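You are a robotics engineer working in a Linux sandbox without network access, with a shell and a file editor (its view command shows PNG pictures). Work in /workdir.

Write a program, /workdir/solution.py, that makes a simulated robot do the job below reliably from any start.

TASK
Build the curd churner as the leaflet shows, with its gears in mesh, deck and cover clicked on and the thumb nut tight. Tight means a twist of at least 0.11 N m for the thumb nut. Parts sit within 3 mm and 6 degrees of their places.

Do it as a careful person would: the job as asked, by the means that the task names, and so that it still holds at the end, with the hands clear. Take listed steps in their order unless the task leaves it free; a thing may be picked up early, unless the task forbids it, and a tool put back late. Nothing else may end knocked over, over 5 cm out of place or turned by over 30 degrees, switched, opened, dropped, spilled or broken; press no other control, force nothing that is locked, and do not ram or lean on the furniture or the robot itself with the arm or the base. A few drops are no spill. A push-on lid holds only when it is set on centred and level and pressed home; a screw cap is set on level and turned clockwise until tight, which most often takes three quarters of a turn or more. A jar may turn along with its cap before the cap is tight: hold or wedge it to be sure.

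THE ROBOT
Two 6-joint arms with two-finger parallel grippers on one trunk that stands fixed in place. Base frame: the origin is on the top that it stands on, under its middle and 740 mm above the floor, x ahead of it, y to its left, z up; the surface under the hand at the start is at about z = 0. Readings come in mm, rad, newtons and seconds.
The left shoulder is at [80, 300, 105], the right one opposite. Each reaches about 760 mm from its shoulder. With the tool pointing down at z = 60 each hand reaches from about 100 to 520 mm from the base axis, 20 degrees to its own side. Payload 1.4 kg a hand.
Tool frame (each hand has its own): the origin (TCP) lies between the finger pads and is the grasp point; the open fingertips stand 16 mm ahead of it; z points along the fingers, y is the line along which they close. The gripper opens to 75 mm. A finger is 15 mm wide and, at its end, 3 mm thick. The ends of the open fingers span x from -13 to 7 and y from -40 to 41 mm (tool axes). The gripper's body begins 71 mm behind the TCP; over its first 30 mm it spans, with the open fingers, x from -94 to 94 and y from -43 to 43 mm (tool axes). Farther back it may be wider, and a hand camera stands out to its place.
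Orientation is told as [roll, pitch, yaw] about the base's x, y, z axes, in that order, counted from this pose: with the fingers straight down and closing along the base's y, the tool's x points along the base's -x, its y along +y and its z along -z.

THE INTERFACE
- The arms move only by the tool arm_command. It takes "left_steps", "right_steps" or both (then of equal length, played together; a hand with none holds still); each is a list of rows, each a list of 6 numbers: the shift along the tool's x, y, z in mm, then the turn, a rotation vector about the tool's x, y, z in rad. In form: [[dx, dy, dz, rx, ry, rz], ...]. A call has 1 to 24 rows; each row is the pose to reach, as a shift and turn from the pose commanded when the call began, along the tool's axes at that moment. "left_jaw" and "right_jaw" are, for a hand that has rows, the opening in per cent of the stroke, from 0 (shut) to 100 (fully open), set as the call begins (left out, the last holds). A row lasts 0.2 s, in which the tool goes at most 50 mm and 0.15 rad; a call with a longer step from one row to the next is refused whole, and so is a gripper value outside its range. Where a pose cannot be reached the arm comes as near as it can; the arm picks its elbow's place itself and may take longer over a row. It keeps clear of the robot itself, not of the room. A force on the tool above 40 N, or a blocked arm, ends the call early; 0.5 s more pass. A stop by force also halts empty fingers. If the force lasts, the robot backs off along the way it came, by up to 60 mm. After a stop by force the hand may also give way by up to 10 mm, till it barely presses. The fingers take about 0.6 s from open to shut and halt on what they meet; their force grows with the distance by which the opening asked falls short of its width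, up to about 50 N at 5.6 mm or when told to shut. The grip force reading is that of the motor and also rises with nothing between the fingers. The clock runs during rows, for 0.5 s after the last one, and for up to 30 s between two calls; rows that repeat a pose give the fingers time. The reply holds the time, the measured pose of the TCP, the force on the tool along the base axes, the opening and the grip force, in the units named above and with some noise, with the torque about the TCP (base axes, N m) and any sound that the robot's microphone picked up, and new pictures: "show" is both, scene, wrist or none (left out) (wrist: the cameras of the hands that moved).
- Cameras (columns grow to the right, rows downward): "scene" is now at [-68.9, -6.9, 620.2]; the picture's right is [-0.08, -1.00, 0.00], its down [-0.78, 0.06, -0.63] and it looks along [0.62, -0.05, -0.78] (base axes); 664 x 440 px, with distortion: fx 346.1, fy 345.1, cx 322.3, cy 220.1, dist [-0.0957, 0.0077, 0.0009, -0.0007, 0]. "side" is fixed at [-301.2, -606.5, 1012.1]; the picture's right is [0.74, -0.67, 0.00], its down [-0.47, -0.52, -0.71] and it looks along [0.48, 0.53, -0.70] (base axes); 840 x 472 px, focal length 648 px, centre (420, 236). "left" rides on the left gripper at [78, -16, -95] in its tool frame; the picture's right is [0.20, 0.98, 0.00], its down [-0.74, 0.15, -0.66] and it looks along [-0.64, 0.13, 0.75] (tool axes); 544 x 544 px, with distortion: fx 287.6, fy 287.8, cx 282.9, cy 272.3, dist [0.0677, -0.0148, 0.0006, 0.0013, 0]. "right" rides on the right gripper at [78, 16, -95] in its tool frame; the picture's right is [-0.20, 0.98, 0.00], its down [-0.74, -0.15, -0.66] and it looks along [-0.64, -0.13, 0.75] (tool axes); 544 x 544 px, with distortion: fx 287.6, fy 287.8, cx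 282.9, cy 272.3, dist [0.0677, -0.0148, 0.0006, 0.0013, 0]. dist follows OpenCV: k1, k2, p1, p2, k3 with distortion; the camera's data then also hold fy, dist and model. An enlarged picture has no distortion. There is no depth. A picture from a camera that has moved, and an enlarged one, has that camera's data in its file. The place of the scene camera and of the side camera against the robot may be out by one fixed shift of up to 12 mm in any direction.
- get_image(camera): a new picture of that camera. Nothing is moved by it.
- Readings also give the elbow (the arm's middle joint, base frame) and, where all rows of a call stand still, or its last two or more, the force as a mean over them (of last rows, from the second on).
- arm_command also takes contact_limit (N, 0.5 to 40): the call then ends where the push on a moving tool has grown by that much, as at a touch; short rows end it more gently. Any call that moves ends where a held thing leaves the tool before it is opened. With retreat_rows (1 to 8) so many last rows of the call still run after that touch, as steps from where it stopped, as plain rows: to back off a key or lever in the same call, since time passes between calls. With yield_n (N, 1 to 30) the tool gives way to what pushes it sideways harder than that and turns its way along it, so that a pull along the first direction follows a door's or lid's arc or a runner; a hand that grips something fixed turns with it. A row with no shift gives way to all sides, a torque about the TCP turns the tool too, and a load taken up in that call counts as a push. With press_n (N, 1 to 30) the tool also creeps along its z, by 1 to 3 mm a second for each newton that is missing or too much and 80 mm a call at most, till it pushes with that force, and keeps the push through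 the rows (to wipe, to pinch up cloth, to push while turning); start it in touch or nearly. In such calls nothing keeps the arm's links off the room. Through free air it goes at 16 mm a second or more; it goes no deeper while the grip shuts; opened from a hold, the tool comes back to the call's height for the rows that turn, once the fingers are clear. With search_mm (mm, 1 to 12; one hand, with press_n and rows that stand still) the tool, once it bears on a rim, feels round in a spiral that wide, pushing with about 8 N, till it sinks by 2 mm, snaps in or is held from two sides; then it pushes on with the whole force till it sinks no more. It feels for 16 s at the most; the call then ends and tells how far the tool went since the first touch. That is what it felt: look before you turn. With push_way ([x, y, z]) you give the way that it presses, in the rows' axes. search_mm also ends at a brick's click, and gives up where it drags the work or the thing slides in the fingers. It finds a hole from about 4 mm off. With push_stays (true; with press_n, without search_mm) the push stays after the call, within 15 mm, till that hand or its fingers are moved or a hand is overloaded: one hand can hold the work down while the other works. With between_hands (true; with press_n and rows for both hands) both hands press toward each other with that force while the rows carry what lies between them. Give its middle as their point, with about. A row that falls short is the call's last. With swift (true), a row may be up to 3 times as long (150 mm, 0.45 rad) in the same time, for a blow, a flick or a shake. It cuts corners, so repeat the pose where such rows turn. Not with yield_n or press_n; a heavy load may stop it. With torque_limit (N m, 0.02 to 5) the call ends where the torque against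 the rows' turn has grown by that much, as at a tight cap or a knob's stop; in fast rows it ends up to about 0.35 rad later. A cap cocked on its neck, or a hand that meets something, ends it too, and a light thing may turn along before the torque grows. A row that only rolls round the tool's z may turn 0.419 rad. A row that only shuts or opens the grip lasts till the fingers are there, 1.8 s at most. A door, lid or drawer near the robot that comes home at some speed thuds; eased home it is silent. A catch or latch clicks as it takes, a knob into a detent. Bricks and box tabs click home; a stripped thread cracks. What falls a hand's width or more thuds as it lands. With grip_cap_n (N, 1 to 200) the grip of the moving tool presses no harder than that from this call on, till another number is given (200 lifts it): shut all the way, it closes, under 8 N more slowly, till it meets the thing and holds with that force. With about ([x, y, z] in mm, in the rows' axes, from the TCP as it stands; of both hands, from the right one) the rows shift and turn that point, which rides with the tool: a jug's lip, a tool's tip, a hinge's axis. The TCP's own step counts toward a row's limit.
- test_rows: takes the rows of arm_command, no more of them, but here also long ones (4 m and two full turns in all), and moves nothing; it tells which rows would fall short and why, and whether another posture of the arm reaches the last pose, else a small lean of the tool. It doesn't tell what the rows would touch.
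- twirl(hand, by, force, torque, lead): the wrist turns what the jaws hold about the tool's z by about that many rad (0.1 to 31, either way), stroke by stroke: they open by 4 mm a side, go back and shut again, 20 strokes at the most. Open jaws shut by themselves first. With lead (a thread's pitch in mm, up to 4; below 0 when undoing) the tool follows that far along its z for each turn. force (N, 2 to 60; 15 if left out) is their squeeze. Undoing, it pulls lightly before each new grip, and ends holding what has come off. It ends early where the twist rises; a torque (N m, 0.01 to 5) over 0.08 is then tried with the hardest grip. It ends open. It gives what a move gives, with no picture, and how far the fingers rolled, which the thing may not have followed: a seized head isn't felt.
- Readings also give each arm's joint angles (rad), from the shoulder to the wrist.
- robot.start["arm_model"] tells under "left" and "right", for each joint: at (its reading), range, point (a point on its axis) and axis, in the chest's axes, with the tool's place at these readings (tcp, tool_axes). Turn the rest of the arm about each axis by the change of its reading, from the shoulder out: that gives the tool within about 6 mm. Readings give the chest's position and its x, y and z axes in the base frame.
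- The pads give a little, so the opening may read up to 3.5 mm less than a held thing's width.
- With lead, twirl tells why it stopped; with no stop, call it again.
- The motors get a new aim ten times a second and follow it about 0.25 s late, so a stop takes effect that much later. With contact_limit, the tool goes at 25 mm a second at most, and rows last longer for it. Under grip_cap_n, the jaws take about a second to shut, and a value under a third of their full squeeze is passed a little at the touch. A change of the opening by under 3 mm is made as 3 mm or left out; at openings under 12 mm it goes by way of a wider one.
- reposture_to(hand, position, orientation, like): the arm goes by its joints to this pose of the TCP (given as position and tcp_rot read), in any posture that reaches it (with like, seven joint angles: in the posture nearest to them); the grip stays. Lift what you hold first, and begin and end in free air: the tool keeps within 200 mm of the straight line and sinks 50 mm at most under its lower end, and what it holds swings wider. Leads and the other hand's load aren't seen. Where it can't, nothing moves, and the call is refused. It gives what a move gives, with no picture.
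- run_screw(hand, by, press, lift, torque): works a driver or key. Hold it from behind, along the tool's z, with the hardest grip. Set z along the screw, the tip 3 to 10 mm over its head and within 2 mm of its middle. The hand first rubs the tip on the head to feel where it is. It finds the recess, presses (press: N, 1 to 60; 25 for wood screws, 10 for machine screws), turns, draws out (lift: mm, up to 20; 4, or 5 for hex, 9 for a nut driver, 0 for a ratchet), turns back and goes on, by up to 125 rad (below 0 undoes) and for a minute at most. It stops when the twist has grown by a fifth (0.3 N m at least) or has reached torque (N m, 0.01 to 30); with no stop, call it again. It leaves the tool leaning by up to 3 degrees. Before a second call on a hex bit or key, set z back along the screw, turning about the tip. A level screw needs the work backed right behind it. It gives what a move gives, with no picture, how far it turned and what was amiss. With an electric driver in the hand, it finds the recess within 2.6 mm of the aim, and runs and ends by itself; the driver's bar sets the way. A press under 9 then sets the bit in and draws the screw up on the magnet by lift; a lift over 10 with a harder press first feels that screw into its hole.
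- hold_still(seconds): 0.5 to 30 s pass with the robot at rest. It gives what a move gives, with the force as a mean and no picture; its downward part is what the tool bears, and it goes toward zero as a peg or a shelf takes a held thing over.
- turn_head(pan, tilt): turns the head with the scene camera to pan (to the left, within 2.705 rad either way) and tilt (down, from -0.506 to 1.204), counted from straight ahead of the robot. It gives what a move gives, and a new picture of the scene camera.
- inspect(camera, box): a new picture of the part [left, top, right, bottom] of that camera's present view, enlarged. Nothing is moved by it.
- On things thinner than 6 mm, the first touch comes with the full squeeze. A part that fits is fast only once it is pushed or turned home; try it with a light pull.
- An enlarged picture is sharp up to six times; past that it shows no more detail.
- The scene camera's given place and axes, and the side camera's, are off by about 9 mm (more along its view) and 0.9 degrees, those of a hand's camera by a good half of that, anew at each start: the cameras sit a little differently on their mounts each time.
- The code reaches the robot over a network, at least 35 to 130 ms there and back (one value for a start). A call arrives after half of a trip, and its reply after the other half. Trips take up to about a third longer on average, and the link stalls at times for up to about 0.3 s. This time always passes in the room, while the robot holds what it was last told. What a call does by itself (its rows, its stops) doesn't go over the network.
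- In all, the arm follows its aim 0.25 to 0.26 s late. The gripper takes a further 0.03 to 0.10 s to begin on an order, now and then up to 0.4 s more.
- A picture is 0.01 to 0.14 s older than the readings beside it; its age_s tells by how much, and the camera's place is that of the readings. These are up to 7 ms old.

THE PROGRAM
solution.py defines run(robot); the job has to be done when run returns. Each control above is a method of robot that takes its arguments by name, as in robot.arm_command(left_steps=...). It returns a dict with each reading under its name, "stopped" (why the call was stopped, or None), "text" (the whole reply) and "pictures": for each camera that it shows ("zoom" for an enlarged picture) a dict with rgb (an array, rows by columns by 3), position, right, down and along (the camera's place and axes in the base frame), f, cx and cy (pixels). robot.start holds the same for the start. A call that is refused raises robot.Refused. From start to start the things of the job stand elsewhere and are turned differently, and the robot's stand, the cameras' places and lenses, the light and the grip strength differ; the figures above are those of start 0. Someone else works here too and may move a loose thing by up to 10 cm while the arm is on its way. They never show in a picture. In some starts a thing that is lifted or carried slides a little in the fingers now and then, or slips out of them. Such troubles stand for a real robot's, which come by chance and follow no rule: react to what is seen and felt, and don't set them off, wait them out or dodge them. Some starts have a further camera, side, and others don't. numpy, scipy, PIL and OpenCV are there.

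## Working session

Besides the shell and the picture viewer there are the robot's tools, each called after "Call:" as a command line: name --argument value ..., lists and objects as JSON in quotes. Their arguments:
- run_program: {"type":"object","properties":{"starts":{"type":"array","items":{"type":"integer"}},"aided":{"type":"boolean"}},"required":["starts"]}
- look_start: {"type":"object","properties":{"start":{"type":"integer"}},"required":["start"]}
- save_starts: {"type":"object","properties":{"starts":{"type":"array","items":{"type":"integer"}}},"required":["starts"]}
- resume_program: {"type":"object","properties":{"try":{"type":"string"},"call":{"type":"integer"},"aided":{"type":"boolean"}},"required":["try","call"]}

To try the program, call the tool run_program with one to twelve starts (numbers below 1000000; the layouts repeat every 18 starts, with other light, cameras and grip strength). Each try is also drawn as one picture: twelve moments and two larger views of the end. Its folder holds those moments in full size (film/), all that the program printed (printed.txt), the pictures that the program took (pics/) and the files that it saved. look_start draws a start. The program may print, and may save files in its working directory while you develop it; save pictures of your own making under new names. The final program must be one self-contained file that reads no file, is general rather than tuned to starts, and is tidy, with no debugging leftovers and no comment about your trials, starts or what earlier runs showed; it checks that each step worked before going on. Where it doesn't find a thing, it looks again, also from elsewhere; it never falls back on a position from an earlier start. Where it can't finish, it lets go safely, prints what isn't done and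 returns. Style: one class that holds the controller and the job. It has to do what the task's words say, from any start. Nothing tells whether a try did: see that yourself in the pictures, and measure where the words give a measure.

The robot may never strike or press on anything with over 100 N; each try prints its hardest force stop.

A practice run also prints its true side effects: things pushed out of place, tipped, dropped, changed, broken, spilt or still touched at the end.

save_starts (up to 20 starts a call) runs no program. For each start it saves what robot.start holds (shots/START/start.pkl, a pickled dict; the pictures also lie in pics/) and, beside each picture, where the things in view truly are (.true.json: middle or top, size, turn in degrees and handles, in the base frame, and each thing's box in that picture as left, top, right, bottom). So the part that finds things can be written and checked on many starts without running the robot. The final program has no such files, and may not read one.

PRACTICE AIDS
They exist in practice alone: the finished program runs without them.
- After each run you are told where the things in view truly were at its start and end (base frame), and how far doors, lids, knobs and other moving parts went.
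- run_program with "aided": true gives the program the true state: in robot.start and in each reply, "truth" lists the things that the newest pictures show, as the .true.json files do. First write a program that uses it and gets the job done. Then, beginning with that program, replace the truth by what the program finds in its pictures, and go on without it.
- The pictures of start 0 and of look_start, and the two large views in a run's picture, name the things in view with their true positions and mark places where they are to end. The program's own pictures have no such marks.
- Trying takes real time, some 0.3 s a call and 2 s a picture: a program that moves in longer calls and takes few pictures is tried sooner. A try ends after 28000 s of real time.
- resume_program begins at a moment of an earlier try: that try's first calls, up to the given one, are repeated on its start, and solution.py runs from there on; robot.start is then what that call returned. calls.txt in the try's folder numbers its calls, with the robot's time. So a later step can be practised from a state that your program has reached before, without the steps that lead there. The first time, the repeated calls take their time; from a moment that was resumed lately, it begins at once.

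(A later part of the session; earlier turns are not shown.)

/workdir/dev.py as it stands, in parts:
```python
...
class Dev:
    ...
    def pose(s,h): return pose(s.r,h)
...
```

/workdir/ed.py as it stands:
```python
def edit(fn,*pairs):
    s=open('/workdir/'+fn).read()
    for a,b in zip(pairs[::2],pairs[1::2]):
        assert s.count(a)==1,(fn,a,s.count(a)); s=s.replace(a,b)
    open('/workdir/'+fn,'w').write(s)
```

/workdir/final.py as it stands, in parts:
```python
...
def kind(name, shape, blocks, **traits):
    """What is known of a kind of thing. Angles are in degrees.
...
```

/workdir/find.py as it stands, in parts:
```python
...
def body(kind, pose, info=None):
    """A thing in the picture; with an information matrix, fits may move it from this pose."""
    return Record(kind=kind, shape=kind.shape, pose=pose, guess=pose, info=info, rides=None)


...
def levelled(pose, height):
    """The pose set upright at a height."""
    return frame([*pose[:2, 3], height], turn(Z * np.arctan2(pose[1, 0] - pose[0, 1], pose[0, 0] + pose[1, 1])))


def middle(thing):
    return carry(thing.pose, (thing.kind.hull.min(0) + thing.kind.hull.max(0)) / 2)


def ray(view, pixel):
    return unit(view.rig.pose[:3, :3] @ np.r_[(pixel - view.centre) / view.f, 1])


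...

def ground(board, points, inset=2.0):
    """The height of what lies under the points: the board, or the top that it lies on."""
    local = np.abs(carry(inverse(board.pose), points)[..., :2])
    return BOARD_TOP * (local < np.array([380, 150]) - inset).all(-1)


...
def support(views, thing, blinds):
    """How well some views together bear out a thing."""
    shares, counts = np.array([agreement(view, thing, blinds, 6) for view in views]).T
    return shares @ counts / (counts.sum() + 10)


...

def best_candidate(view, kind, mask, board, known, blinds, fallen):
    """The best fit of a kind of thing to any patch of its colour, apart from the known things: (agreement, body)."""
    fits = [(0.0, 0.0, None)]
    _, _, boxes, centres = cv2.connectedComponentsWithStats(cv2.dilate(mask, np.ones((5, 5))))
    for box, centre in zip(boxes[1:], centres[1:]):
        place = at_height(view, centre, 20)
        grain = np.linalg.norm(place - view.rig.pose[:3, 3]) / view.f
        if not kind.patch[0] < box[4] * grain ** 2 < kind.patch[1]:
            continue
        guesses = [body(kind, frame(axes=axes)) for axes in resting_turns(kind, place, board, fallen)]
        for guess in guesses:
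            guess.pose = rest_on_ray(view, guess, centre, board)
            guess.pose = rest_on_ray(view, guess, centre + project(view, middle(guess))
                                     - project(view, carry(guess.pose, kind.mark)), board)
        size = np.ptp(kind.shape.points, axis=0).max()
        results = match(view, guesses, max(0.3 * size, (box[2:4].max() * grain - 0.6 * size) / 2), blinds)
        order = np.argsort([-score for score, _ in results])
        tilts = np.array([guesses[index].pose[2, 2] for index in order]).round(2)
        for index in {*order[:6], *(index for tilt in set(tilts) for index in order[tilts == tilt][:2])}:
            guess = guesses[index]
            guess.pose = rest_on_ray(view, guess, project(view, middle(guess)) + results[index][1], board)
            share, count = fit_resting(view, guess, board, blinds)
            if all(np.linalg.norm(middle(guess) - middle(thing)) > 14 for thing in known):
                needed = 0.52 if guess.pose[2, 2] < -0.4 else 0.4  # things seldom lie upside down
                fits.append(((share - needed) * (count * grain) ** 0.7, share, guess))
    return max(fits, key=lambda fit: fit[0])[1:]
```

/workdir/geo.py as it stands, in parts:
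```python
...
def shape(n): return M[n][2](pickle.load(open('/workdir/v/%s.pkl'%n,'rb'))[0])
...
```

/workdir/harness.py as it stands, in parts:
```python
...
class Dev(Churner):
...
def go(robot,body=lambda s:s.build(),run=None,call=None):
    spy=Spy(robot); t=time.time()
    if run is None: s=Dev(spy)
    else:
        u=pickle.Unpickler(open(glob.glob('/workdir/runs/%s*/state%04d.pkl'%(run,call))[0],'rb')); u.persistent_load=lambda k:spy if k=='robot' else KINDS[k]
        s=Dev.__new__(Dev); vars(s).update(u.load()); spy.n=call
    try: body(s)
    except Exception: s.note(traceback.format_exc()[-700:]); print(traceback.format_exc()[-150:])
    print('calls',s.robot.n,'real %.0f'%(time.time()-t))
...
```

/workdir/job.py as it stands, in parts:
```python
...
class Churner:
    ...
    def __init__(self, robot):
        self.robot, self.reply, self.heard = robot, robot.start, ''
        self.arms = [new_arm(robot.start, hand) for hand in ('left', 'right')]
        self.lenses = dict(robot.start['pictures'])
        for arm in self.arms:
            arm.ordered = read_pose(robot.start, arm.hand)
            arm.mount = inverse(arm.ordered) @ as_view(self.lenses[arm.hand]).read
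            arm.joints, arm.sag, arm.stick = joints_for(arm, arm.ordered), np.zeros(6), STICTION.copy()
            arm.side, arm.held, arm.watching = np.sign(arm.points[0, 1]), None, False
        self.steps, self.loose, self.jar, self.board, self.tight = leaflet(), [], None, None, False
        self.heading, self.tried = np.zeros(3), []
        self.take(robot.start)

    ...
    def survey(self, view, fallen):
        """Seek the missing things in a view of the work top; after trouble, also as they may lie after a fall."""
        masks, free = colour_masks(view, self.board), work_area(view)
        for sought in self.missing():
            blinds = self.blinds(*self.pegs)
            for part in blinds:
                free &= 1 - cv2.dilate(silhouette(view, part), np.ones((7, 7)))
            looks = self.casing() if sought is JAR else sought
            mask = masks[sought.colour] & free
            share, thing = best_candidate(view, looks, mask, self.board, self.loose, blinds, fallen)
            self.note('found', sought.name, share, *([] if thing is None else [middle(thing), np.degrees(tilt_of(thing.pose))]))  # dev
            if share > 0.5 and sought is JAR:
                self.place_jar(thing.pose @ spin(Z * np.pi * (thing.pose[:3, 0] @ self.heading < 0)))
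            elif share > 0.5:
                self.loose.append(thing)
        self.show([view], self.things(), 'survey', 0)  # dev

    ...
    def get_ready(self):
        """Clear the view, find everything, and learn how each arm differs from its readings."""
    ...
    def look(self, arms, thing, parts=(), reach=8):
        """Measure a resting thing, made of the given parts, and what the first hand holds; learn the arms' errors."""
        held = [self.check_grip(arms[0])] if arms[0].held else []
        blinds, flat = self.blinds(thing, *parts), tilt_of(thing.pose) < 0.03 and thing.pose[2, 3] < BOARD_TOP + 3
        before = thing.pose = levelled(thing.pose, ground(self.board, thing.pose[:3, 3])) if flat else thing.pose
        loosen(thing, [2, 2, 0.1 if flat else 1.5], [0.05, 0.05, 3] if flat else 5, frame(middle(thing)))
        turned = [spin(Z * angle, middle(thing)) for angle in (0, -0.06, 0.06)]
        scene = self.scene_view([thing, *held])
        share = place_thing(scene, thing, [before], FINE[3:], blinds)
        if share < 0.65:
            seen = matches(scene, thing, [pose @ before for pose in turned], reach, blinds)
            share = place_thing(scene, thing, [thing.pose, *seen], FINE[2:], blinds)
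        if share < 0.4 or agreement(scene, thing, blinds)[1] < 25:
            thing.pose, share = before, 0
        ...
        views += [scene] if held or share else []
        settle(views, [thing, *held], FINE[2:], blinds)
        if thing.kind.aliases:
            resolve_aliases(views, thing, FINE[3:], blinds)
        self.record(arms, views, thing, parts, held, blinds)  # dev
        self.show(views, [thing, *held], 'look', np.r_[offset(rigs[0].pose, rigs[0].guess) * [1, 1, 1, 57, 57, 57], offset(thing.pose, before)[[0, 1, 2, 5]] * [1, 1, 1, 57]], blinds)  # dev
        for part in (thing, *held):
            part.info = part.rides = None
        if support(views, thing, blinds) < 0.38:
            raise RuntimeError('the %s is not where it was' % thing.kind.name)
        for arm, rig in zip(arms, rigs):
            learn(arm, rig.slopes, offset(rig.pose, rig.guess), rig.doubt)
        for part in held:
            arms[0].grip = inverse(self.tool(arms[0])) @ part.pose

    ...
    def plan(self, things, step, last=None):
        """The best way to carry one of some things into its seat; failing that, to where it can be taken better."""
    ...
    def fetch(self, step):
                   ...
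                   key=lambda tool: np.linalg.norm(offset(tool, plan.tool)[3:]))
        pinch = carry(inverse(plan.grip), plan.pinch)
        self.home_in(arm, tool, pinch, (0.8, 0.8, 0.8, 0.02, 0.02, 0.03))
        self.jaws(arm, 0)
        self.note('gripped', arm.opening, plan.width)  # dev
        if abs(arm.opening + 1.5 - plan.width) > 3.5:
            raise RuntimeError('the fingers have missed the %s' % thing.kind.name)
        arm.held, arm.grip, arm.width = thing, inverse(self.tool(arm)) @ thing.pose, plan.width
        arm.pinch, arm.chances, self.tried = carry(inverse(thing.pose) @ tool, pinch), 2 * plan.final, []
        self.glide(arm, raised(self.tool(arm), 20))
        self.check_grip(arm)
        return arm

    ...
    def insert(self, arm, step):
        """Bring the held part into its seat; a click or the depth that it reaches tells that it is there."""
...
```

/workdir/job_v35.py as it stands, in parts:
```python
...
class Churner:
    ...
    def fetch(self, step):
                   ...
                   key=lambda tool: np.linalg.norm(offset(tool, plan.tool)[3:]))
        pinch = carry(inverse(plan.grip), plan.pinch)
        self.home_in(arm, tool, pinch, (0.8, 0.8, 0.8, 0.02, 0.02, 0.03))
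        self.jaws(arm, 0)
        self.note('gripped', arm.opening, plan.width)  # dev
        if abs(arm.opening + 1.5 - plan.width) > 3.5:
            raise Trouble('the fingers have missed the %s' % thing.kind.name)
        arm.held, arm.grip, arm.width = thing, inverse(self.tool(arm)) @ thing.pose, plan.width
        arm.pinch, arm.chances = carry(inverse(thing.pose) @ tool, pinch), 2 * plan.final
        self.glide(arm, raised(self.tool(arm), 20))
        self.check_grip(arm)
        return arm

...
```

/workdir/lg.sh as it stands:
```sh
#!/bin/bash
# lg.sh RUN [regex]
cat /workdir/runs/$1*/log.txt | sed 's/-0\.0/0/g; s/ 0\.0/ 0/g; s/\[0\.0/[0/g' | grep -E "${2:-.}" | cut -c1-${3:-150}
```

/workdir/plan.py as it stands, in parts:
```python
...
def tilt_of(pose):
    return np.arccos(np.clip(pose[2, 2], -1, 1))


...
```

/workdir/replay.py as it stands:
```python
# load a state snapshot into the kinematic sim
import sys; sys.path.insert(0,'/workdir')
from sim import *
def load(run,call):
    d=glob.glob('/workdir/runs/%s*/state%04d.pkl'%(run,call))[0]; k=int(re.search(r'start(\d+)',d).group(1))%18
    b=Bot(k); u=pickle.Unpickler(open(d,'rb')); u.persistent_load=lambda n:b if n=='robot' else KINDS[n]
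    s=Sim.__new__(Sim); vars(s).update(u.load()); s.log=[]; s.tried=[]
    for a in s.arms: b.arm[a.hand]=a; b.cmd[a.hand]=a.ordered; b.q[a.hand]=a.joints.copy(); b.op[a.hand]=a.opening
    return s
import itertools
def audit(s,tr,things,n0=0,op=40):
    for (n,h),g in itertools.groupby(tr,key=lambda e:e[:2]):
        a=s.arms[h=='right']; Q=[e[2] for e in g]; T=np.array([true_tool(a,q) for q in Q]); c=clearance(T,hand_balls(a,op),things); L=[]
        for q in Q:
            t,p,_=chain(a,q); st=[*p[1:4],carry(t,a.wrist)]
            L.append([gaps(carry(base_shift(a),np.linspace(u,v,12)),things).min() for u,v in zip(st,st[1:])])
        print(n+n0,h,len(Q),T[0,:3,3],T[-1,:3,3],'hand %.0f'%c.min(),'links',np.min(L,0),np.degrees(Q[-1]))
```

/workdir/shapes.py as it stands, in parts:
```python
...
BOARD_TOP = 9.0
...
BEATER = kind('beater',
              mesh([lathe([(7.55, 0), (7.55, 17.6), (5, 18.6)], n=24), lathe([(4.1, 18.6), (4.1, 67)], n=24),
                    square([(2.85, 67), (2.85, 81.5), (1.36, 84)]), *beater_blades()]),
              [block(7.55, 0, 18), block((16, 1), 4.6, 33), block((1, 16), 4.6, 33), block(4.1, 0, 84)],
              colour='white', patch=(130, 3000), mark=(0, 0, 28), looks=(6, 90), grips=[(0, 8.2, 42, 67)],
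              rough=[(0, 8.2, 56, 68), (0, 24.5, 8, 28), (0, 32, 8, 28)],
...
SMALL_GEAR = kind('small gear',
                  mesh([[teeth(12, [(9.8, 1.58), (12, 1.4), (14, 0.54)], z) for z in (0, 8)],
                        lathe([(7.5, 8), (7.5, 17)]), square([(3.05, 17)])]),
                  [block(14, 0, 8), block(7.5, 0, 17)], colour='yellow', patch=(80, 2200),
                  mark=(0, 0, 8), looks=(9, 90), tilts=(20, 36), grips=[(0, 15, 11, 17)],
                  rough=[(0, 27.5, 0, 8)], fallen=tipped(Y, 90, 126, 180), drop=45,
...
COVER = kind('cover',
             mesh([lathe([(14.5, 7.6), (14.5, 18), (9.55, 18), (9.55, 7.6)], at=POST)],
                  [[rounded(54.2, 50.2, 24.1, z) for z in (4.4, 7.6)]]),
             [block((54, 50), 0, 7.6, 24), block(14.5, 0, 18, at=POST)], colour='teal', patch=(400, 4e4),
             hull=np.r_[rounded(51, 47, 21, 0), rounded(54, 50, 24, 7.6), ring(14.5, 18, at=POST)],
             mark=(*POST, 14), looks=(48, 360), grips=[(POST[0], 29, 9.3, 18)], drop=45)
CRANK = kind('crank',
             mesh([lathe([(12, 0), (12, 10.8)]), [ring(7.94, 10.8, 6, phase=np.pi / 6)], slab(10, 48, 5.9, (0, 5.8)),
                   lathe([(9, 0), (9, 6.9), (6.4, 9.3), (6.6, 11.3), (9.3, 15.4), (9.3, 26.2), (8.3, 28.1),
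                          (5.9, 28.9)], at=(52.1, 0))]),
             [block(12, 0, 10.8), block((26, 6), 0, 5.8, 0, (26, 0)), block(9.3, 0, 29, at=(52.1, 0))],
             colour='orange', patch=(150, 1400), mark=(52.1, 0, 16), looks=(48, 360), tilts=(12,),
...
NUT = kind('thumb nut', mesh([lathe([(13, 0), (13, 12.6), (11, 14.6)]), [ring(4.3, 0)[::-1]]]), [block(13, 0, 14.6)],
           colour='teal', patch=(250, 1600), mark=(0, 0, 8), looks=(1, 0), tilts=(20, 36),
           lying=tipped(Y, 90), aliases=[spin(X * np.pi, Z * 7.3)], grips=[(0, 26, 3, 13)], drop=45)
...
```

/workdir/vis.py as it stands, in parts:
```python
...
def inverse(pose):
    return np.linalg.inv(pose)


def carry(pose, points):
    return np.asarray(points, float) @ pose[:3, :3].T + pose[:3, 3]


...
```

View /workdir/v/b.png

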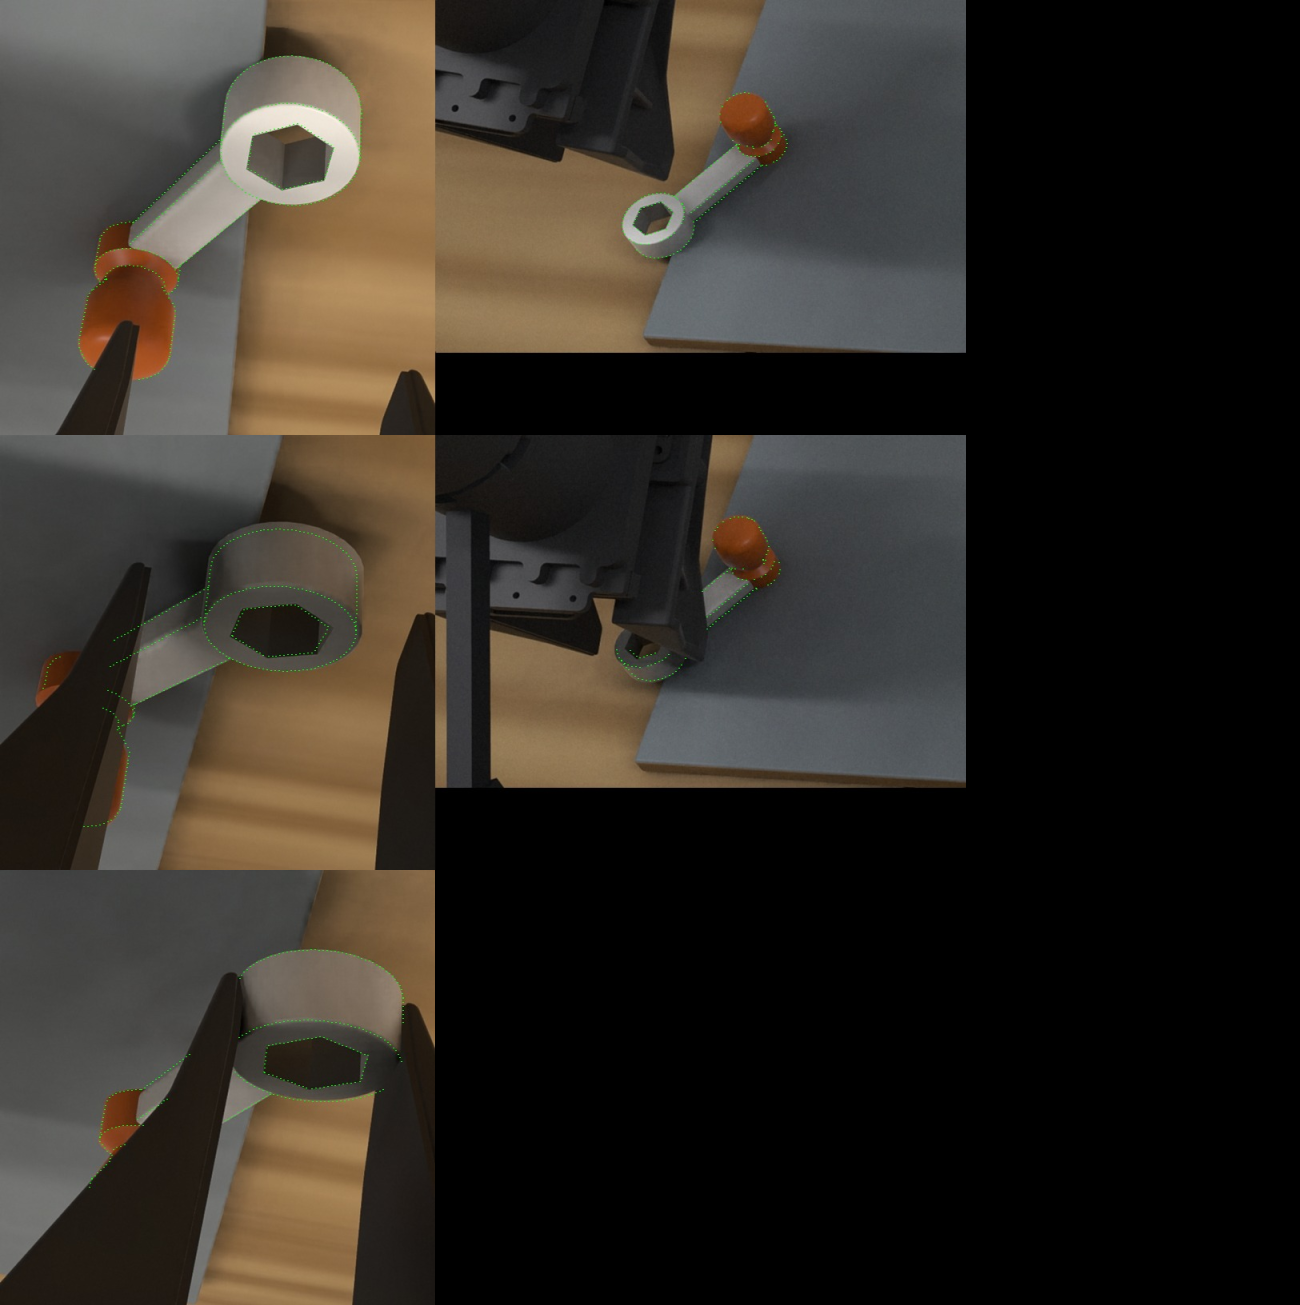

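```bash
cd /workdir && ./lg.sh 046_start93 'found beater|look beater|TROUBLE' 130 | head -14; ./lg.sh 046_start96 'found small|look small|TROUBLE the small' 130 | head -7;  ./lg.sh 046_start102 'found small|look small|TROUBLE the small' 130 | head -8; echo; grep -h " look " runs/04[16]_start*/log.txt | grep -v "look jar" | sed 's/.*look //' | awk '{n=NF; gsub(/[\[\]]/,""); d=sqrt($(n-3)^2+$(n-2)^2); if(d>2.5) print}' | cut -c1-100
```

```text
#19 t23 found beater 0.84 [146.1 245.8 16.4] 89.37
#19 t23 found beater 0.84 [147.2 155.6 12.2] 89.83
#47 t142 o010 look beater 75/485 67/129 [-1.5 0 1.1 0.3 0.2 0 -0.1 0 -0.1 0]
#51 t146 o011 look beater 76/562 [-0.1 0.1 0 0 0 0 0.3 -0.3 0 0.2]
#71 t180 o013 look beater 81/494 80/145 [0.4 1.0 1.2 -0.7 -0.3 0 4.6 2.5 0 0.3]
#75 t184 o014 look beater 80/530 [0.1 -0.1 0.1 0 -0.1 0 0.3 0.1 0 0]
#116 t238 o022 look beater 6/452 [-2.0 -0.2 0.4 0 0.8 0 4.6 3.3 1.0 1.0]
#116 t238 TROUBLE the beater is not where it was
#132 t264 found beater 0.79 [150.0 313.5 11.5] 92.55
#137 t286 o024 look beater 69/416 61/153 [1.0 0.3 -1.2 0 -0.4 -0.1 0 0.4 0 1.0]
#141 t289 o025 look beater 69/469 55/176 [0.1 -0.2 -0.5 -0.1 0 0 0.1 -0.1 -0.2 0.2]
#164 t320 found beater 0.81 [415.2 318.0 21.0] 90.10
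#168 t344 o028 look beater 72/479 79/140 [0 0.4 0 -0.2 -0.2 0.2 -0.3 -0.1 0.6 -0.1]
#172 t348 o029 look beater 75/503 70/128 [-0.1 0.1 0.2 0 0 0 0 0 0 0.1]
#19 t24 found small gear 0.75 [314.0 -372.7 17.5] 00
#19 t24 found small gear 0.76 [219.4 -242.5 14.9] 33.82
#186 t359 o037 look small gear 4/1008 [0 -0.1 0 0 0 0 0 0.1 0 -29.4]
#186 t359 TROUBLE the small gear is not where it was
#199 t375 found small gear 0.76 [219.3 -242.5 14.8] 33.67
#199 t375 found small gear 0.77 [359.1 -345.9 17.5] 00
#203 t394 o039 look small gear 90/981 71/75 [-1.7 2.3 1.0 0.6 0.1 0.2 0.3 -0.4 0 -29.8]
#19 t24 found small gear 0.78 [226.7 -153.3 18.2] 2.80
#19 t24 found small gear 0.78 [240.1 -221.5 17.5] 00
#181 t334 o037 look small gear 87/983 82/77 [-0.4 0.9 -0.1 0.3 0.1 0 0 0 -0.9 -0.5]
#185 t338 o038 look small gear 85/1099 60/78 [-0.6 0.2 -0.8 0.2 0 -0.1 -0.1 0 0 0.1]
#221 t400 o044 look small gear 4/936 [-0.4 0.6 -0.1 0.2 0.2 0.1 1.1 -2.6 0 29.4]
#221 t400 TROUBLE the small gear is not where it was
#234 t418 found small gear 0.75 [298.3 -249.7 17.5] 00
#239 t439 o046 look small gear 90/939 [0.1 0.7 0.3 0.2 -0.1 0 0.5 -2.0 0 30.3]

beater 80/547 76/216 1.1 0.9 0.6 -0.1 0.0 0.1 4.0 1.5 0.0 -0.1
crank 78/540 67/97 4.8 -0.7 -8.4 -0.1 0.2 0.9 4.3 2.1 0.2 1.5
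crank 78/594 -0.5 0.6 -3.7 0.2 0.3 0.2 -2.9 0.3 0.1 -0.6
beater 75/492 75/121 0.1 1.0 1.2 -0.7 -0.3 0.0 4.4 5.7 0.0 0.5
beater 82/539 79/169 0.5 0.6 0.5 -0.1 -0.3 0.1 4.9 -0.5 0.0 -1.2
beater 77/514 76/218 -0.1 0.0 -0.6 0.1 0.1 0.0 2.7 0.6 0.0 -0.4
big gear 82/1300 72/365 3.2 -0.7 -7.8 0.4 0.1 0.2 3.6 0.1 0.2 0.2
big gear 5/1208 -2.0 -0.8 -0.6 -0.6 0.9 0.1 2.6 -0.9 0.0 -82.8
small gear 4/936 -0.4 0.6 -0.1 0.2 0.2 0.1 1.1 -2.6 0.0 29.4
beater 78/537 73/131 -0.1 1.5 0.8 -0.0 -0.2 0.1 8.6 5.1 0.0 0.8
crank 75/573 56/78 4.9 3.8 -7.4 0.6 0.1 -0.1 5.3 4.5 0.2 -0.1
beater 77/540 77/217 -0.1 -0.2 0.4 -0.0 -0.1 0.0 3.9 1.9 0.0 -1.3
crank 76/522 70/93 4.6 -1.1 -7.7 -0.3 0.4 0.9 4.1 1.4 0.2 1.0
crank 80/552 -0.7 0.4 -3.0 0.2 0.4 0.1 -3.6 1.3 0.1 -0.3
beater 81/494 80/145 0.4 1.0 1.2 -0.7 -0.3 -0.0 4.6 2.5 0.0 0.3
beater 6/452 -2.0 -0.2 0.4 0.0 0.8 -0.0 4.6 3.3 1.0 1.0
beater 75/554 78/169 0.3 0.3 0.0 -0.1 -0.0 0.1 3.2 0.1 0.0 0.0
crank 43/474 54/165 0.7 1.4 -2.4 0.4 1.2 0.9 5.8 5.2 0.1 -0.3
thumb nut 38/442 50/30 -0.1 -0.4 0.4 -0.1 -0.0 -0.0 -7.9 8.6 -1.8 174.6
```

```bash
cd /workdir && python - <<'E'
from ed import edit
edit('job.py',
"""        before = thing.pose = levelled(thing.pose, ground(self.board, thing.pose[:3, 3])) if flat else thing.pose
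""",
"""        floor = BOARD_TOP * (thing.pose[2, 3] > BOARD_TOP / 2)
        before = thing.pose = levelled(thing.pose, floor) if flat else thing.pose
""",
"""        if support(views, thing, blinds) < 0.38:
""",
"""        if support(views, thing, blinds) < 0.38:
            self.refuted.append(body(thing.kind, before))
""",
"self.heading, self.tried = np.zeros(3), []","self.heading, self.tried, self.refuted = np.zeros(3), [], []",
"""            share, thing = best_candidate(view, looks, mask, self.board, self.loose, blinds, fallen)
""",
"""            refuted = [thing for thing in self.refuted if thing.kind is sought]
            share, thing = best_candidate(view, looks, mask, self.board, self.loose, refuted, blinds, fallen)
""",
"""        arm.pinch, arm.chances, self.tried = carry(inverse(thing.pose) @ tool, pinch), 2 * plan.final, []
""",
"""        arm.pinch, arm.chances = carry(inverse(thing.pose) @ tool, pinch), 2 * plan.final
        self.tried, self.refuted = [], []
""")
edit('find.py',
'''def best_candidate(view, kind, mask, board, known, blinds, fallen):
    """The best fit of a kind of thing to any patch of its colour, apart from the known things: (agreement, body)."""
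''',
'''def best_candidate(view, kind, mask, board, known, refuted, blinds, fallen):
    """The best fit of a kind of thing to any patch of its colour, apart from the known things: (agreement, body).

    Upright poses are favoured, and those that a close look has refuted count for less."""
''',
"""            if all(np.linalg.norm(middle(guess) - middle(thing)) > 14 for thing in known):
                needed = 0.52 if guess.pose[2, 2] < -0.4 else 0.4  # things seldom lie upside down
                fits.append(((share - needed) * (count * grain) ** 0.7, share, guess))
""",
"""            share -= 0.12 * sum(coincide(guess, thing) and guess.pose[:3, 2] @ thing.pose[:3, 2] > 0.9
                                for thing in refuted)
            if not any(coincide(guess, thing) for thing in known):
                fits.append(((share - 0.465 + 0.065 * guess.pose[2, 2]) * (count * grain) ** 0.7, share, guess))
""",
"""def ray(view, pixel):""",
"""def coincide(thing, other):
    return np.linalg.norm(middle(thing) - middle(other)) < 14


def ray(view, pixel):""",
"""def ground(board, points, inset=2.0):""","""def ground(board, points):""",
"""np.array([380, 150]) - inset).all(-1)""","""[378, 148]).all(-1)""")
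edit('harness.py',"s=Dev.__new__(Dev); vars(s).update(u.load());","s=Dev.__new__(Dev); s.refuted=[]; vars(s).update(u.load());")
edit('replay.py',"s.tried=[]","s.tried=[]; s.refuted=[]")
E
grep -n "ground(" *.py | grep -v "_v\|final"; (python t3.py f 0 1 2 3 4 5 6 7 8 > /tmp/a.txt &  python t3.py f 9 10 11 12 13 14 15 16 17 > /tmp/b.txt; wait); cat /tmp/a.txt /tmp/b.txt
```

```text
au.py:29:                if gaps(pts,s.obstacles(t)).min()>20 and np.ptp(ground(s.board,pts))==0 and pts[:,0].min()>150:
au.py:30:                    t.pose=levelled(p,ground(s.board,pts[0])); break
find.py:128:def ground(board, points):
find.py:140:    touching = (points[..., 2] - ground(board, points)).min(1) < 0.8
0 2+14s dec 73 jar 77 big 77 cra 82 cov 62 thu 72 sma 82 sma 72 bea 74 bea 75 []
1 2+11s dec 78 jar 80 big 83 cra 87 cov 60 thu 78 sma 84 sma 73 bea 79 bea 74 []
2 2+12s dec 79 jar 80 big 76 cra 85 cov 67 thu 77 sma 82 sma 79 bea 80 bea 68 []
3 2+13s dec 80 jar 79 big 82 cra 87 cov 60 thu 78 sma 82 sma 79 bea 80 bea 74 []
4 2+17s dec 81 jar 77 big 80 cra 87 cov 60 thu 75 sma 83 sma 81 bea 75 bea 72 []
5 2+13s dec 80 jar 78 big 78 cra 84 cov 60 thu 76 sma 81 sma 80 bea 75 bea 72 []
6 2+14s dec 81 jar 76 big 82 cra 88 cov 61 thu 77 sma 79 sma 79 bea 78 bea 78 []
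7 2+15s dec 84 jar 74 big 83 cra 86 cov 63 thu 78 sma 84 sma 79 bea 72 bea 69 []
8 2+14s dec 86 jar 78 big 82 cra 90 cov 62 thu 74 sma 82 sma 82 bea 81 bea 76 []
9 2+13s dec 79 jar 79 big 82 cra 89 cov 69 thu 76 sma 87 sma 77 bea 76 bea 78 []
10 2+14s dec 75 jar 79 big 80 cra 84 cov 62 thu 83 sma 79 sma 82 bea 79 bea 71 []
11 2+11s dec 81 jar 79 big 82 cra 89 cov 65 thu 81 sma 85 sma 82 bea 79 bea 75 []
12 2+16s dec 80 jar 79 big 80 cra 78 cov 60 thu 77 sma 82 sma 83 bea 77 bea 76 []
13 3+17s dec 78 jar 76 big 80 cra 86 cov 57 thu 81 sma 80 sma 78 bea 77 bea 78 []
14 2+12s dec 82 jar 81 big 82 cra 91 cov 67 thu 81 sma 82 sma 76 bea 77 bea 79 []
15 2+17s dec 86 jar 77 big 81 cra 93 cov 64 thu 78 sma 84 sma 79 bea 75 bea 79 []
16 2+11s dec 81 jar 80 big 80 cra 82 cov 64 thu 77 sma 84 sma 81 bea 79 bea 75 []
17 2+16s dec 85 jar 74 big 81 cra 84 cov 62 thu 81 sma 86 sma 80 bea 76 bea 78 []
```

```bash
cd /workdir && cat runs/04[16]_start*/log.txt | grep -i heard | sed 's/^#[0-9]* t[0-9]* //' | sort | uniq -c; for n in deck jar "big gear" crank cover "thumb nut" "small gear" beater; do echo -n "$n: "; cat runs/0[34]*_start*/log.txt | grep "found $n" | sed "s/.*found $n //" | awk '{print $1}' | sort -n | head -8 | tr '\n' ' '; echo; done; for k in runs/046_start*; do grep -E "twist|stroke" $k/log.txt | tail -4 | awk '{if($3=="twist") printf "%s ",$4; else printf "s(%s %s %s) ",$5,$6,$7}'; grep "seat thumb" $k/log.txt | tail -1 | awk '{print $11}'; done; cat runs/04[16]_start*/log.txt | grep " press " | awk '{print $4}' | sort | uniq -c
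```

```text
     45 heard: snap
deck: 0.00 0.00 0.00 0.00 0.00 0.00 0.41 0.74 
jar: 0.00 0.00 0.00 0.00 0.00 0.00 0.00 0.00 
big gear: 0.59 0.74 0.75 0.75 0.75 0.76 0.76 0.76 
crank: 0.59 0.75 0.76 0.77 0.78 0.78 0.79 0.79 
cover: 0.00 0.00 0.17 0.31 0.43 0.44 0.45 0.53 
thumb nut: 0.54 0.55 0.57 0.58 0.58 0.59 0.59 0.60 
small gear: 0.50 0.70 0.71 0.72 0.74 0.74 0.74 0.75 
beater: 0.58 0.63 0.67 0.68 0.71 0.71 0.71 0.71 
0.26 0.24 0.28 0.52 0.0
s(121.18 False 0.13) s(120.91 True -0.01) 0.30 0.43 0.0
0.26 0.23 0.22 0.45 0.0
0.23 0.28 0.35 0.42 -0.0
0.22 0.29 0.35 0.41 -0.2
0.23 0.22 0.24 0.48 -0.0
s(121.05 False 0.12) s(120.87 True -0.04) 0.27 0.47 0.0
0.31 0.24 0.24 0.45 0.0
0.28 0.31 0.27 0.47 -0.0
0.27 0.28 0.29 0.37 -0.1
s(121.02 False 0.06) s(121.02 True 0.01) 0.25 0.42 -0.0
0.29 0.28 0.30 0.50 -0.0
     45 23
      2 28
    159 3
```

```bash
cd /workdir && for k in runs/04[16]_start* runs/036_start*; do grep -E " stroke " $k/log.txt | awk '$6=="False"{print $7}' | sort -n | awk '{a[NR]=$1} END{if(NR)printf "%s/%s/%s  ",a[1],a[int(NR/2)+1],a[NR]}'; done; echo; grep -l "found cover 0\.[0-4]" runs/0[34]*_start*/log.txt; grep -l "found jar 0\.[0-4]" runs/0[34]*_start*/log.txt; for k in runs/04[16]_start* runs/036_start*; do grep -m1 "found cover" $k/log.txt | awk '{printf "%s ",$5}'; done
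```

```text
0.06/0.11/0.14  0.04/0.09/0.14  0.07/0.11/0.13  0.07/0.11/0.14  0.06/0.10/0.13  0.05/0.11/0.15  0.07/0.11/0.27  0.06/0.10/0.14  0.06/0.10/0.13  0.06/0.10/0.21  0.08/0.10/0.15  0.04/0.13/0.15  0.06/0.10/0.14  0.06/0.09/0.14  0.05/0.11/0.15  -0.03/0.08/0.14  0.05/0.10/0.15  0.07/0.10/0.15  0.06/0.10/0.14  0.01/0.10/0.14  0.04/0.09/0.11  0.07/0.11/0.15  0.08/0.10/0.12  0.07/0.10/0.14  0.06/0.09/0.12  0.01/0.08/0.15  0.05/0.10/0.12  0.05/0.10/0.16  0.02/0.09/0.13  0.08/0.11/0.14  
runs/035_start48/log.txt
runs/035_start48/log.txt
runs/036_start64/log.txt
0.59 0.65 0.53 0.56 0.59 0.64 0.63 0.59 0.56 0.64 0.61 0.63 0.60 0.63 0.56 0.63 0.59 0.58 0.57 0.63 0.57 0.57 0.63 0.61 0.60 0.67 0.53 0.58 0.59 0.60 0.62 0.60 0.62 0.66 0.63 0.64 
```

```bash
cd /workdir && cat > solution.py <<'E'
import sys; sys.path.insert(0,'/workdir')
from harness import *
def body_(s):
    old=s.survey; st={'n':0}
    def survey(view,fallen):
        old(view,fallen); st['n']+=1
        if st['n']==1:
            st['was']=list(s.loose)
            for k in (COVER,NUT,SMALL_GEAR,BEATER,CRANK): s.loose.remove(next(t for t in s.loose if t.kind is k)) if 0 else s.loose.pop(next(i for i,t in enumerate(s.loose) if t.kind is k))
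    s.survey=survey
    try: s.get_ready()
    except RuntimeError as e: print(e)
    o=[]
    for t in st['was']:
        m=min([u for u in s.loose if u.kind is t.kind],key=lambda u:np.linalg.norm(middle(u)-middle(t)),default=None)
        if m is not t: o.append('%s %s'%(t.kind.name,m and '%.0fmm %.0f'%(np.linalg.norm(middle(m)-middle(t)),np.degrees(tilt_of(m.pose)-tilt_of(t.pose)))))
    print(', '.join(o))
def run(robot): go(robot,body_)
E
```

```text
(no output)
```

Call:
run_program --starts '[24,27,33,35]'

```text
start 24: the program ran to its end; ended at 168 s after 59 calls; force stops 0; side effects: none; picture: runs/047_start24/film.png
truly, at the start (base frame, mm): churner beater middle [235.0, -100.0, 51.0], turned -60.0 degrees; small gear middle [310.0, -366.0, 18.0], turned 56.0 degrees; churner beater middle [248.0, 269.0, 51.0], turned -117.0 degrees; small gear middle [217.0, -235.0, 14.0], turned 61.0 degrees; big gear middle [229.0, -340.0, 32.0], turned 86.0 degrees; churner crank middle [293.0, 362.0, 24.0], turned -34.0 degrees; gear deck middle [467.0, 153.0, 43.0], turned 77.0 degrees; gear cover middle [464.0, -223.0, 18.0], turned 9.0 degrees; thumb nut middle [476.0, -358.0, 17.0], turned -52.0 degrees; churner jar middle [345.0, -10.0, 44.0], turned -90.0 degrees; blue stock tumbler middle [585.0, 525.0, 45.0], turned 90.0 degrees; churner work board middle [375.0, -10.0, 12.0], turned -90.0 degrees; yellow stock tumbler middle [685.0, 455.0, 45.0], turned 90.0 degrees; purple stock tumbler middle [680.0, -475.0, 45.0], turned 90.0 degrees; green stock tumbler middle [670.0, 540.0, 45.0], turned 90.0 degrees; churner leaflet middle [648.0, -10.0, 133.0], turned -90.0 degrees
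truly, at the end (base frame, mm): churner beater middle [235.0, -100.0, 51.0], turned -60.0 degrees; small gear middle [310.0, -366.0, 18.0], turned 56.0 degrees; churner beater middle [248.0, 269.0, 51.0], turned -117.0 degrees; small gear middle [217.0, -235.0, 14.0], turned 61.0 degrees; big gear middle [229.0, -340.0, 32.0], turned 86.0 degrees; churner crank middle [293.0, 362.0, 24.0], turned -34.0 degrees; gear deck middle [467.0, 153.0, 43.0], turned 77.0 degrees; gear cover middle [464.0, -223.0, 18.0], turned 9.0 degrees; thumb nut middle [476.0, -358.0, 17.0], turned -52.0 degrees
crank 2mm 1, cover 3mm 0, thumb nut 5mm 0, small gear 3mm 1, beater 1mm 0
calls 59 real 168

start 27: the program ran to its end; ended at 261 s after 95 calls; force stops 0; side effects: none; picture: runs/047_start27/film.png
truly, at the start (base frame, mm): churner beater middle [256.0, 30.0, 51.0], turned -143.0 degrees; small gear middle [250.0, 223.0, 18.0], turned 24.0 degrees; churner beater middle [257.0, 421.0, 51.0], turned 118.0 degrees; small gear middle [205.0, -135.0, 9.0], turned -95.0 degrees; big gear middle [229.0, -243.0, 32.0], turned -56.0 degrees; churner crank middle [189.0, 155.0, 15.0], turned 20.0 degrees; gear deck middle [413.0, 277.0, 43.0], turned -54.0 degrees; gear cover middle [454.0, -126.0, 18.0], turned -140.0 degrees; thumb nut middle [413.0, -305.0, 13.0], turned 25.0 degrees; churner jar middle [345.0, 90.0, 44.0], turned -90.0 degrees; churner work board middle [375.0, 90.0, 12.0], turned -90.0 degrees; purple stock tumbler middle [680.0, -375.0, 45.0], turned 90.0 degrees; churner leaflet middle [652.0, 115.0, 133.0], turned -90.0 degrees; red stock tumbler middle [675.0, -460.0, 45.0], turned 90.0 degrees; blue stock tumbler middle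 [585.0, 625.0, 45.0], turned 90.0 degrees; yellow stock tumbler middle [685.0, 555.0, 45.0], turned 90.0 degrees
truly, at the end (base frame, mm): churner beater middle [256.0, 30.0, 51.0], turned -143.0 degrees; small gear middle [250.0, 223.0, 18.0], turned 24.0 degrees; churner beater middle [257.0, 421.0, 51.0], turned 118.0 degrees; small gear middle [205.0, -135.0, 9.0], turned -95.0 degrees; big gear middle [229.0, -243.0, 32.0], turned -56.0 degrees; churner crank middle [189.0, 155.0, 15.0], turned 20.0 degrees; gear deck middle [413.0, 277.0, 43.0], turned -54.0 degrees; gear cover middle [454.0, -126.0, 18.0], turned -140.0 degrees; thumb nut middle [413.0, -305.0, 13.0], turned 25.0 degrees
the cover is not found
crank 1mm 0, cover None, thumb nut 635mm -3, small gear 4mm 0, beater 327mm 93
calls 95 real 240

start 33: the program ran to its end; ended at 167 s after 59 calls; force stops 0; side effects: none; picture: runs/047_start33/film.png
truly, at the start (base frame, mm): churner beater middle [236.0, 192.0, 51.0], turned 50.0 degrees; small gear middle [302.0, -290.0, 18.0], turned 177.0 degrees; churner beater middle [164.0, 328.0, 16.0], turned 83.0 degrees; small gear middle [197.0, -78.0, 9.0], turned -130.0 degrees; big gear middle [261.0, -349.0, 32.0], turned 176.0 degrees; churner crank middle [321.0, 357.0, 24.0], turned -140.0 degrees; gear deck middle [372.0, 154.0, 43.0], turned -79.0 degrees; gear cover middle [481.0, -29.0, 18.0], turned -83.0 degrees; thumb nut middle [447.0, -356.0, 17.0], turned 0.0 degrees; churner jar middle [345.0, -10.0, 44.0], turned -90.0 degrees; blue stock tumbler middle [585.0, 525.0, 45.0], turned 90.0 degrees; churner work board middle [375.0, -10.0, 12.0], turned -90.0 degrees; yellow stock tumbler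 middle [685.0, 455.0, 45.0], turned 90.0 degrees; purple stock tumbler middle [680.0, -475.0, 45.0], turned 90.0 degrees; green stock tumbler middle [670.0, 540.0, 45.0], turned 90.0 degrees; churner leaflet middle [648.0, -10.0, 133.0], turned -90.0 degrees
truly, at the end (base frame, mm): churner beater middle [236.0, 192.0, 51.0], turned 50.0 degrees; small gear middle [302.0, -290.0, 18.0], turned 177.0 degrees; churner beater middle [164.0, 328.0, 16.0], turned 83.0 degrees; small gear middle [197.0, -78.0, 9.0], turned -130.0 degrees; big gear middle [261.0, -349.0, 32.0], turned 176.0 degrees; churner crank middle [321.0, 357.0, 24.0], turned -140.0 degrees; gear deck middle [372.0, 154.0, 43.0], turned -79.0 degrees; gear cover middle [481.0, -29.0, 18.0], turned -83.0 degrees; thumb nut middle [447.0, -356.0, 17.0], turned 0.0 degrees
crank 2mm 0, cover 3mm 0, thumb nut 3mm 0, small gear 1mm 0, beater 3mm 0
calls 59 real 164

start 35: the program ran to its end; ended at 253 s after 95 calls; force stops 0; side effects: none; picture: runs/047_start35/film.png
truly, at the start (base frame, mm): churner beater middle [258.0, 289.0, 51.0], turned -93.0 degrees; small gear middle [161.0, -37.0, 9.0], turned 167.0 degrees; churner beater middle [154.0, 55.0, 42.0], turned 55.0 degrees; small gear middle [247.0, 126.0, 18.0], turned -4.0 degrees; big gear middle [212.0, -200.0, 32.0], turned -178.0 degrees; churner crank middle [154.0, 275.0, 15.0], turned -79.0 degrees; gear deck middle [355.0, 237.0, 43.0], turned 113.0 degrees; gear cover middle [364.0, -150.0, 18.0], turned 88.0 degrees; thumb nut middle [353.0, -302.0, 17.0], turned 92.0 degrees; purple stock tumbler middle [630.0, -425.0, 45.0], turned 90.0 degrees; churner work board middle [325.0, 40.0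, 12.0], turned -90.0 degrees; churner jar middle [295.0, 40.0, 44.0], turned -90.0 degrees; blue stock tumbler middle [535.0, 575.0, 45.0], turned 90.0 degrees; churner leaflet middle [598.0, 40.0, 133.0], turned -90.0 degrees; red stock tumbler middle [625.0, -510.0, 45.0], turned 90.0 degrees; yellow stock tumbler middle [635.0, 505.0, 45.0], turned 90.0 degrees
truly, at the end (base frame, mm): churner beater middle [258.0, 289.0, 51.0], turned -93.0 degrees; small gear middle [161.0, -37.0, 9.0], turned 167.0 degrees; churner beater middle [154.0, 55.0, 42.0], turned 55.0 degrees; small gear middle [247.0, 126.0, 18.0], turned -4.0 degrees; big gear middle [212.0, -200.0, 32.0], turned -178.0 degrees; churner crank middle [154.0, 275.0, 15.0], turned -79.0 degrees; gear deck middle [355.0, 237.0, 43.0], turned 113.0 degrees; gear cover middle [364.0, -150.0, 18.0], turned 88.0 degrees; thumb nut middle [353.0, -302.0, 17.0], turned 92.0 degrees
the crank is not found
crank None, cover None, thumb nut 4mm 0, small gear 9mm 175, beater 3mm 0
calls 95 real 237
```

```bash
cd /workdir && for k in 27 35; do ./lg.sh 047_start$k 'found|survey' 70 | tail -n +12 | awk '{$2=""; printf "%s|", $0}'; echo; done; ls runs/047_start27/o*survey*; cat st.py; python - <<'E'
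import cv2,glob,numpy as np
rows=[]
for k in (27,35):
    f=sorted(glob.glob('/workdir/runs/047_start%d/o*survey*'%k))[1:5]
    rows.append(np.hstack([cv2.resize(cv2.imread(x),None,fx=.45,fy=.45,interpolation=cv2.INTER_AREA)[:244,:440] for x in f]))
w=min(r.shape[1] for r in rows); cv2.imwrite('/workdir/v/a.png',np.vstack([r[:,:w] for r in rows]))
E
```

```text
#49  found crank 0.85 [192.6 148.3 14.5] 01|#49  found cover 0.48 [455.5 -132.5 18.0] 03|#49  found thumb nut 0.41 [447.2 -149.3 16.3] 00|#49  found small gear 00|#49  found beater 00|#49  o010 survey jar 31/635,26/450,0/0,20/205,57/210,85/144,13/22,|#57  found cover 0.49 [451.2 -138.9 18.0] 02|#57  found thumb nut 00|#57  found small gear 0.78 [205.2 -147.0 8.5] 00|#57  found beater 0.53 [525.6 222.0 20.6] 93.26|#57  o011 survey jar 17/416,9/16,24/488,0/0,16/109,0/0,78/218,46/8|#65  found cover 00|#65  found thumb nut 0.52 [437.5 320.3 22.9] 82.20|#65  o012 survey jar 0/0,21/569,0/0,0/0,0/0,0/0,0/0,14/147,45/67,1|#73  found cover 00|#73  o013 survey jar 0/0,0/0,0/2,0/0,0/0,0/0,0/0,0/0,0/0,0/0,0/0 0|#82  found cover 0.47 [458.9 -140.1 18.0] 01|#82  o014 survey jar 18/608,0/0,15/202,28/245,23/153,25/220,39/101|#92  found cover 00|#92  o015 survey jar 38/402,65/216,23/336,55/90,41/138,30/98,21/19|
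#49  found crank 00|#49  found cover 00|#49  found thumb nut 00|#49  found small gear 00|#49  found beater 0.76 [250.4 287.2 51.0] 05|#49  o010 survey jar 32/753,26/528,0/0,24/200,0/0,76/216,12/25,11/|#57  found crank 00|#57  found cover 00|#57  found thumb nut 00|#57  found small gear 0.66 [153.0 -46.2 9.1] 174.94|#57  o011 survey jar 20/438,24/1,34/467,0/0,0/0,0/0,66/80,0/0,0/0|#65  found crank 00|#65  found cover 00|#65  found thumb nut 00|#65  o012 survey jar 0/0,20/603,0/0,0/0,0/0,14/162,0/0,0/0,0/0 0|#73  found crank 00|#73  found cover 00|#73  found thumb nut 0.69 [343.2 -303.2 16.3] 00|#73  o013 survey jar 0/0,0/0,0/0,0/0,0/0,0/0,0/0,69/97,0/0,0/0 0|#82  found crank 00|#82  found cover 0.44 [356.3 -143.8 18.0] 02|#82  o014 survey jar 37/575,35/212,19/226,27/175,24/178,0/0,21/117|#92  found crank 00|#92  found cover 00|#92  o015 survey jar 49/462,38/228,30/505,51/104,29/145,41/97,37/1|
runs/047_start27/o003_survey.jpg
runs/047_start27/o010_survey.jpg
runs/047_start27/o011_survey.jpg
runs/047_start27/o012_survey.jpg
runs/047_start27/o013_survey.jpg
runs/047_start27/o014_survey.jpg
runs/047_start27/o015_survey.jpg
# stack overlays: st.py scale files...
import sys,cv2,numpy as np,glob
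f=float(sys.argv[1]); ims=[cv2.resize(cv2.imread(g),None,fx=f,fy=f,interpolation=cv2.INTER_AREA) for p in sys.argv[2:] for g in sorted(glob.glob(p))]
W=max(1300,max(i.shape[1] for i in ims)); rows=[[]]
for i in ims:
    if sum(j.shape[1] for j in rows[-1])+i.shape[1]>W: rows.append([])
    rows[-1].append(i)
o=[]
for r in rows:
    H=max(i.shape[0] for i in r); h=np.hstack([np.pad(i,((0,H-i.shape[0]),(0,0),(0,0))) for i in r]); o.append(np.pad(h,((0,0),(0,W-h.shape[1]),(0,0))))
cv2.imwrite('/workdir/v/a.png',np.vstack(o))
```

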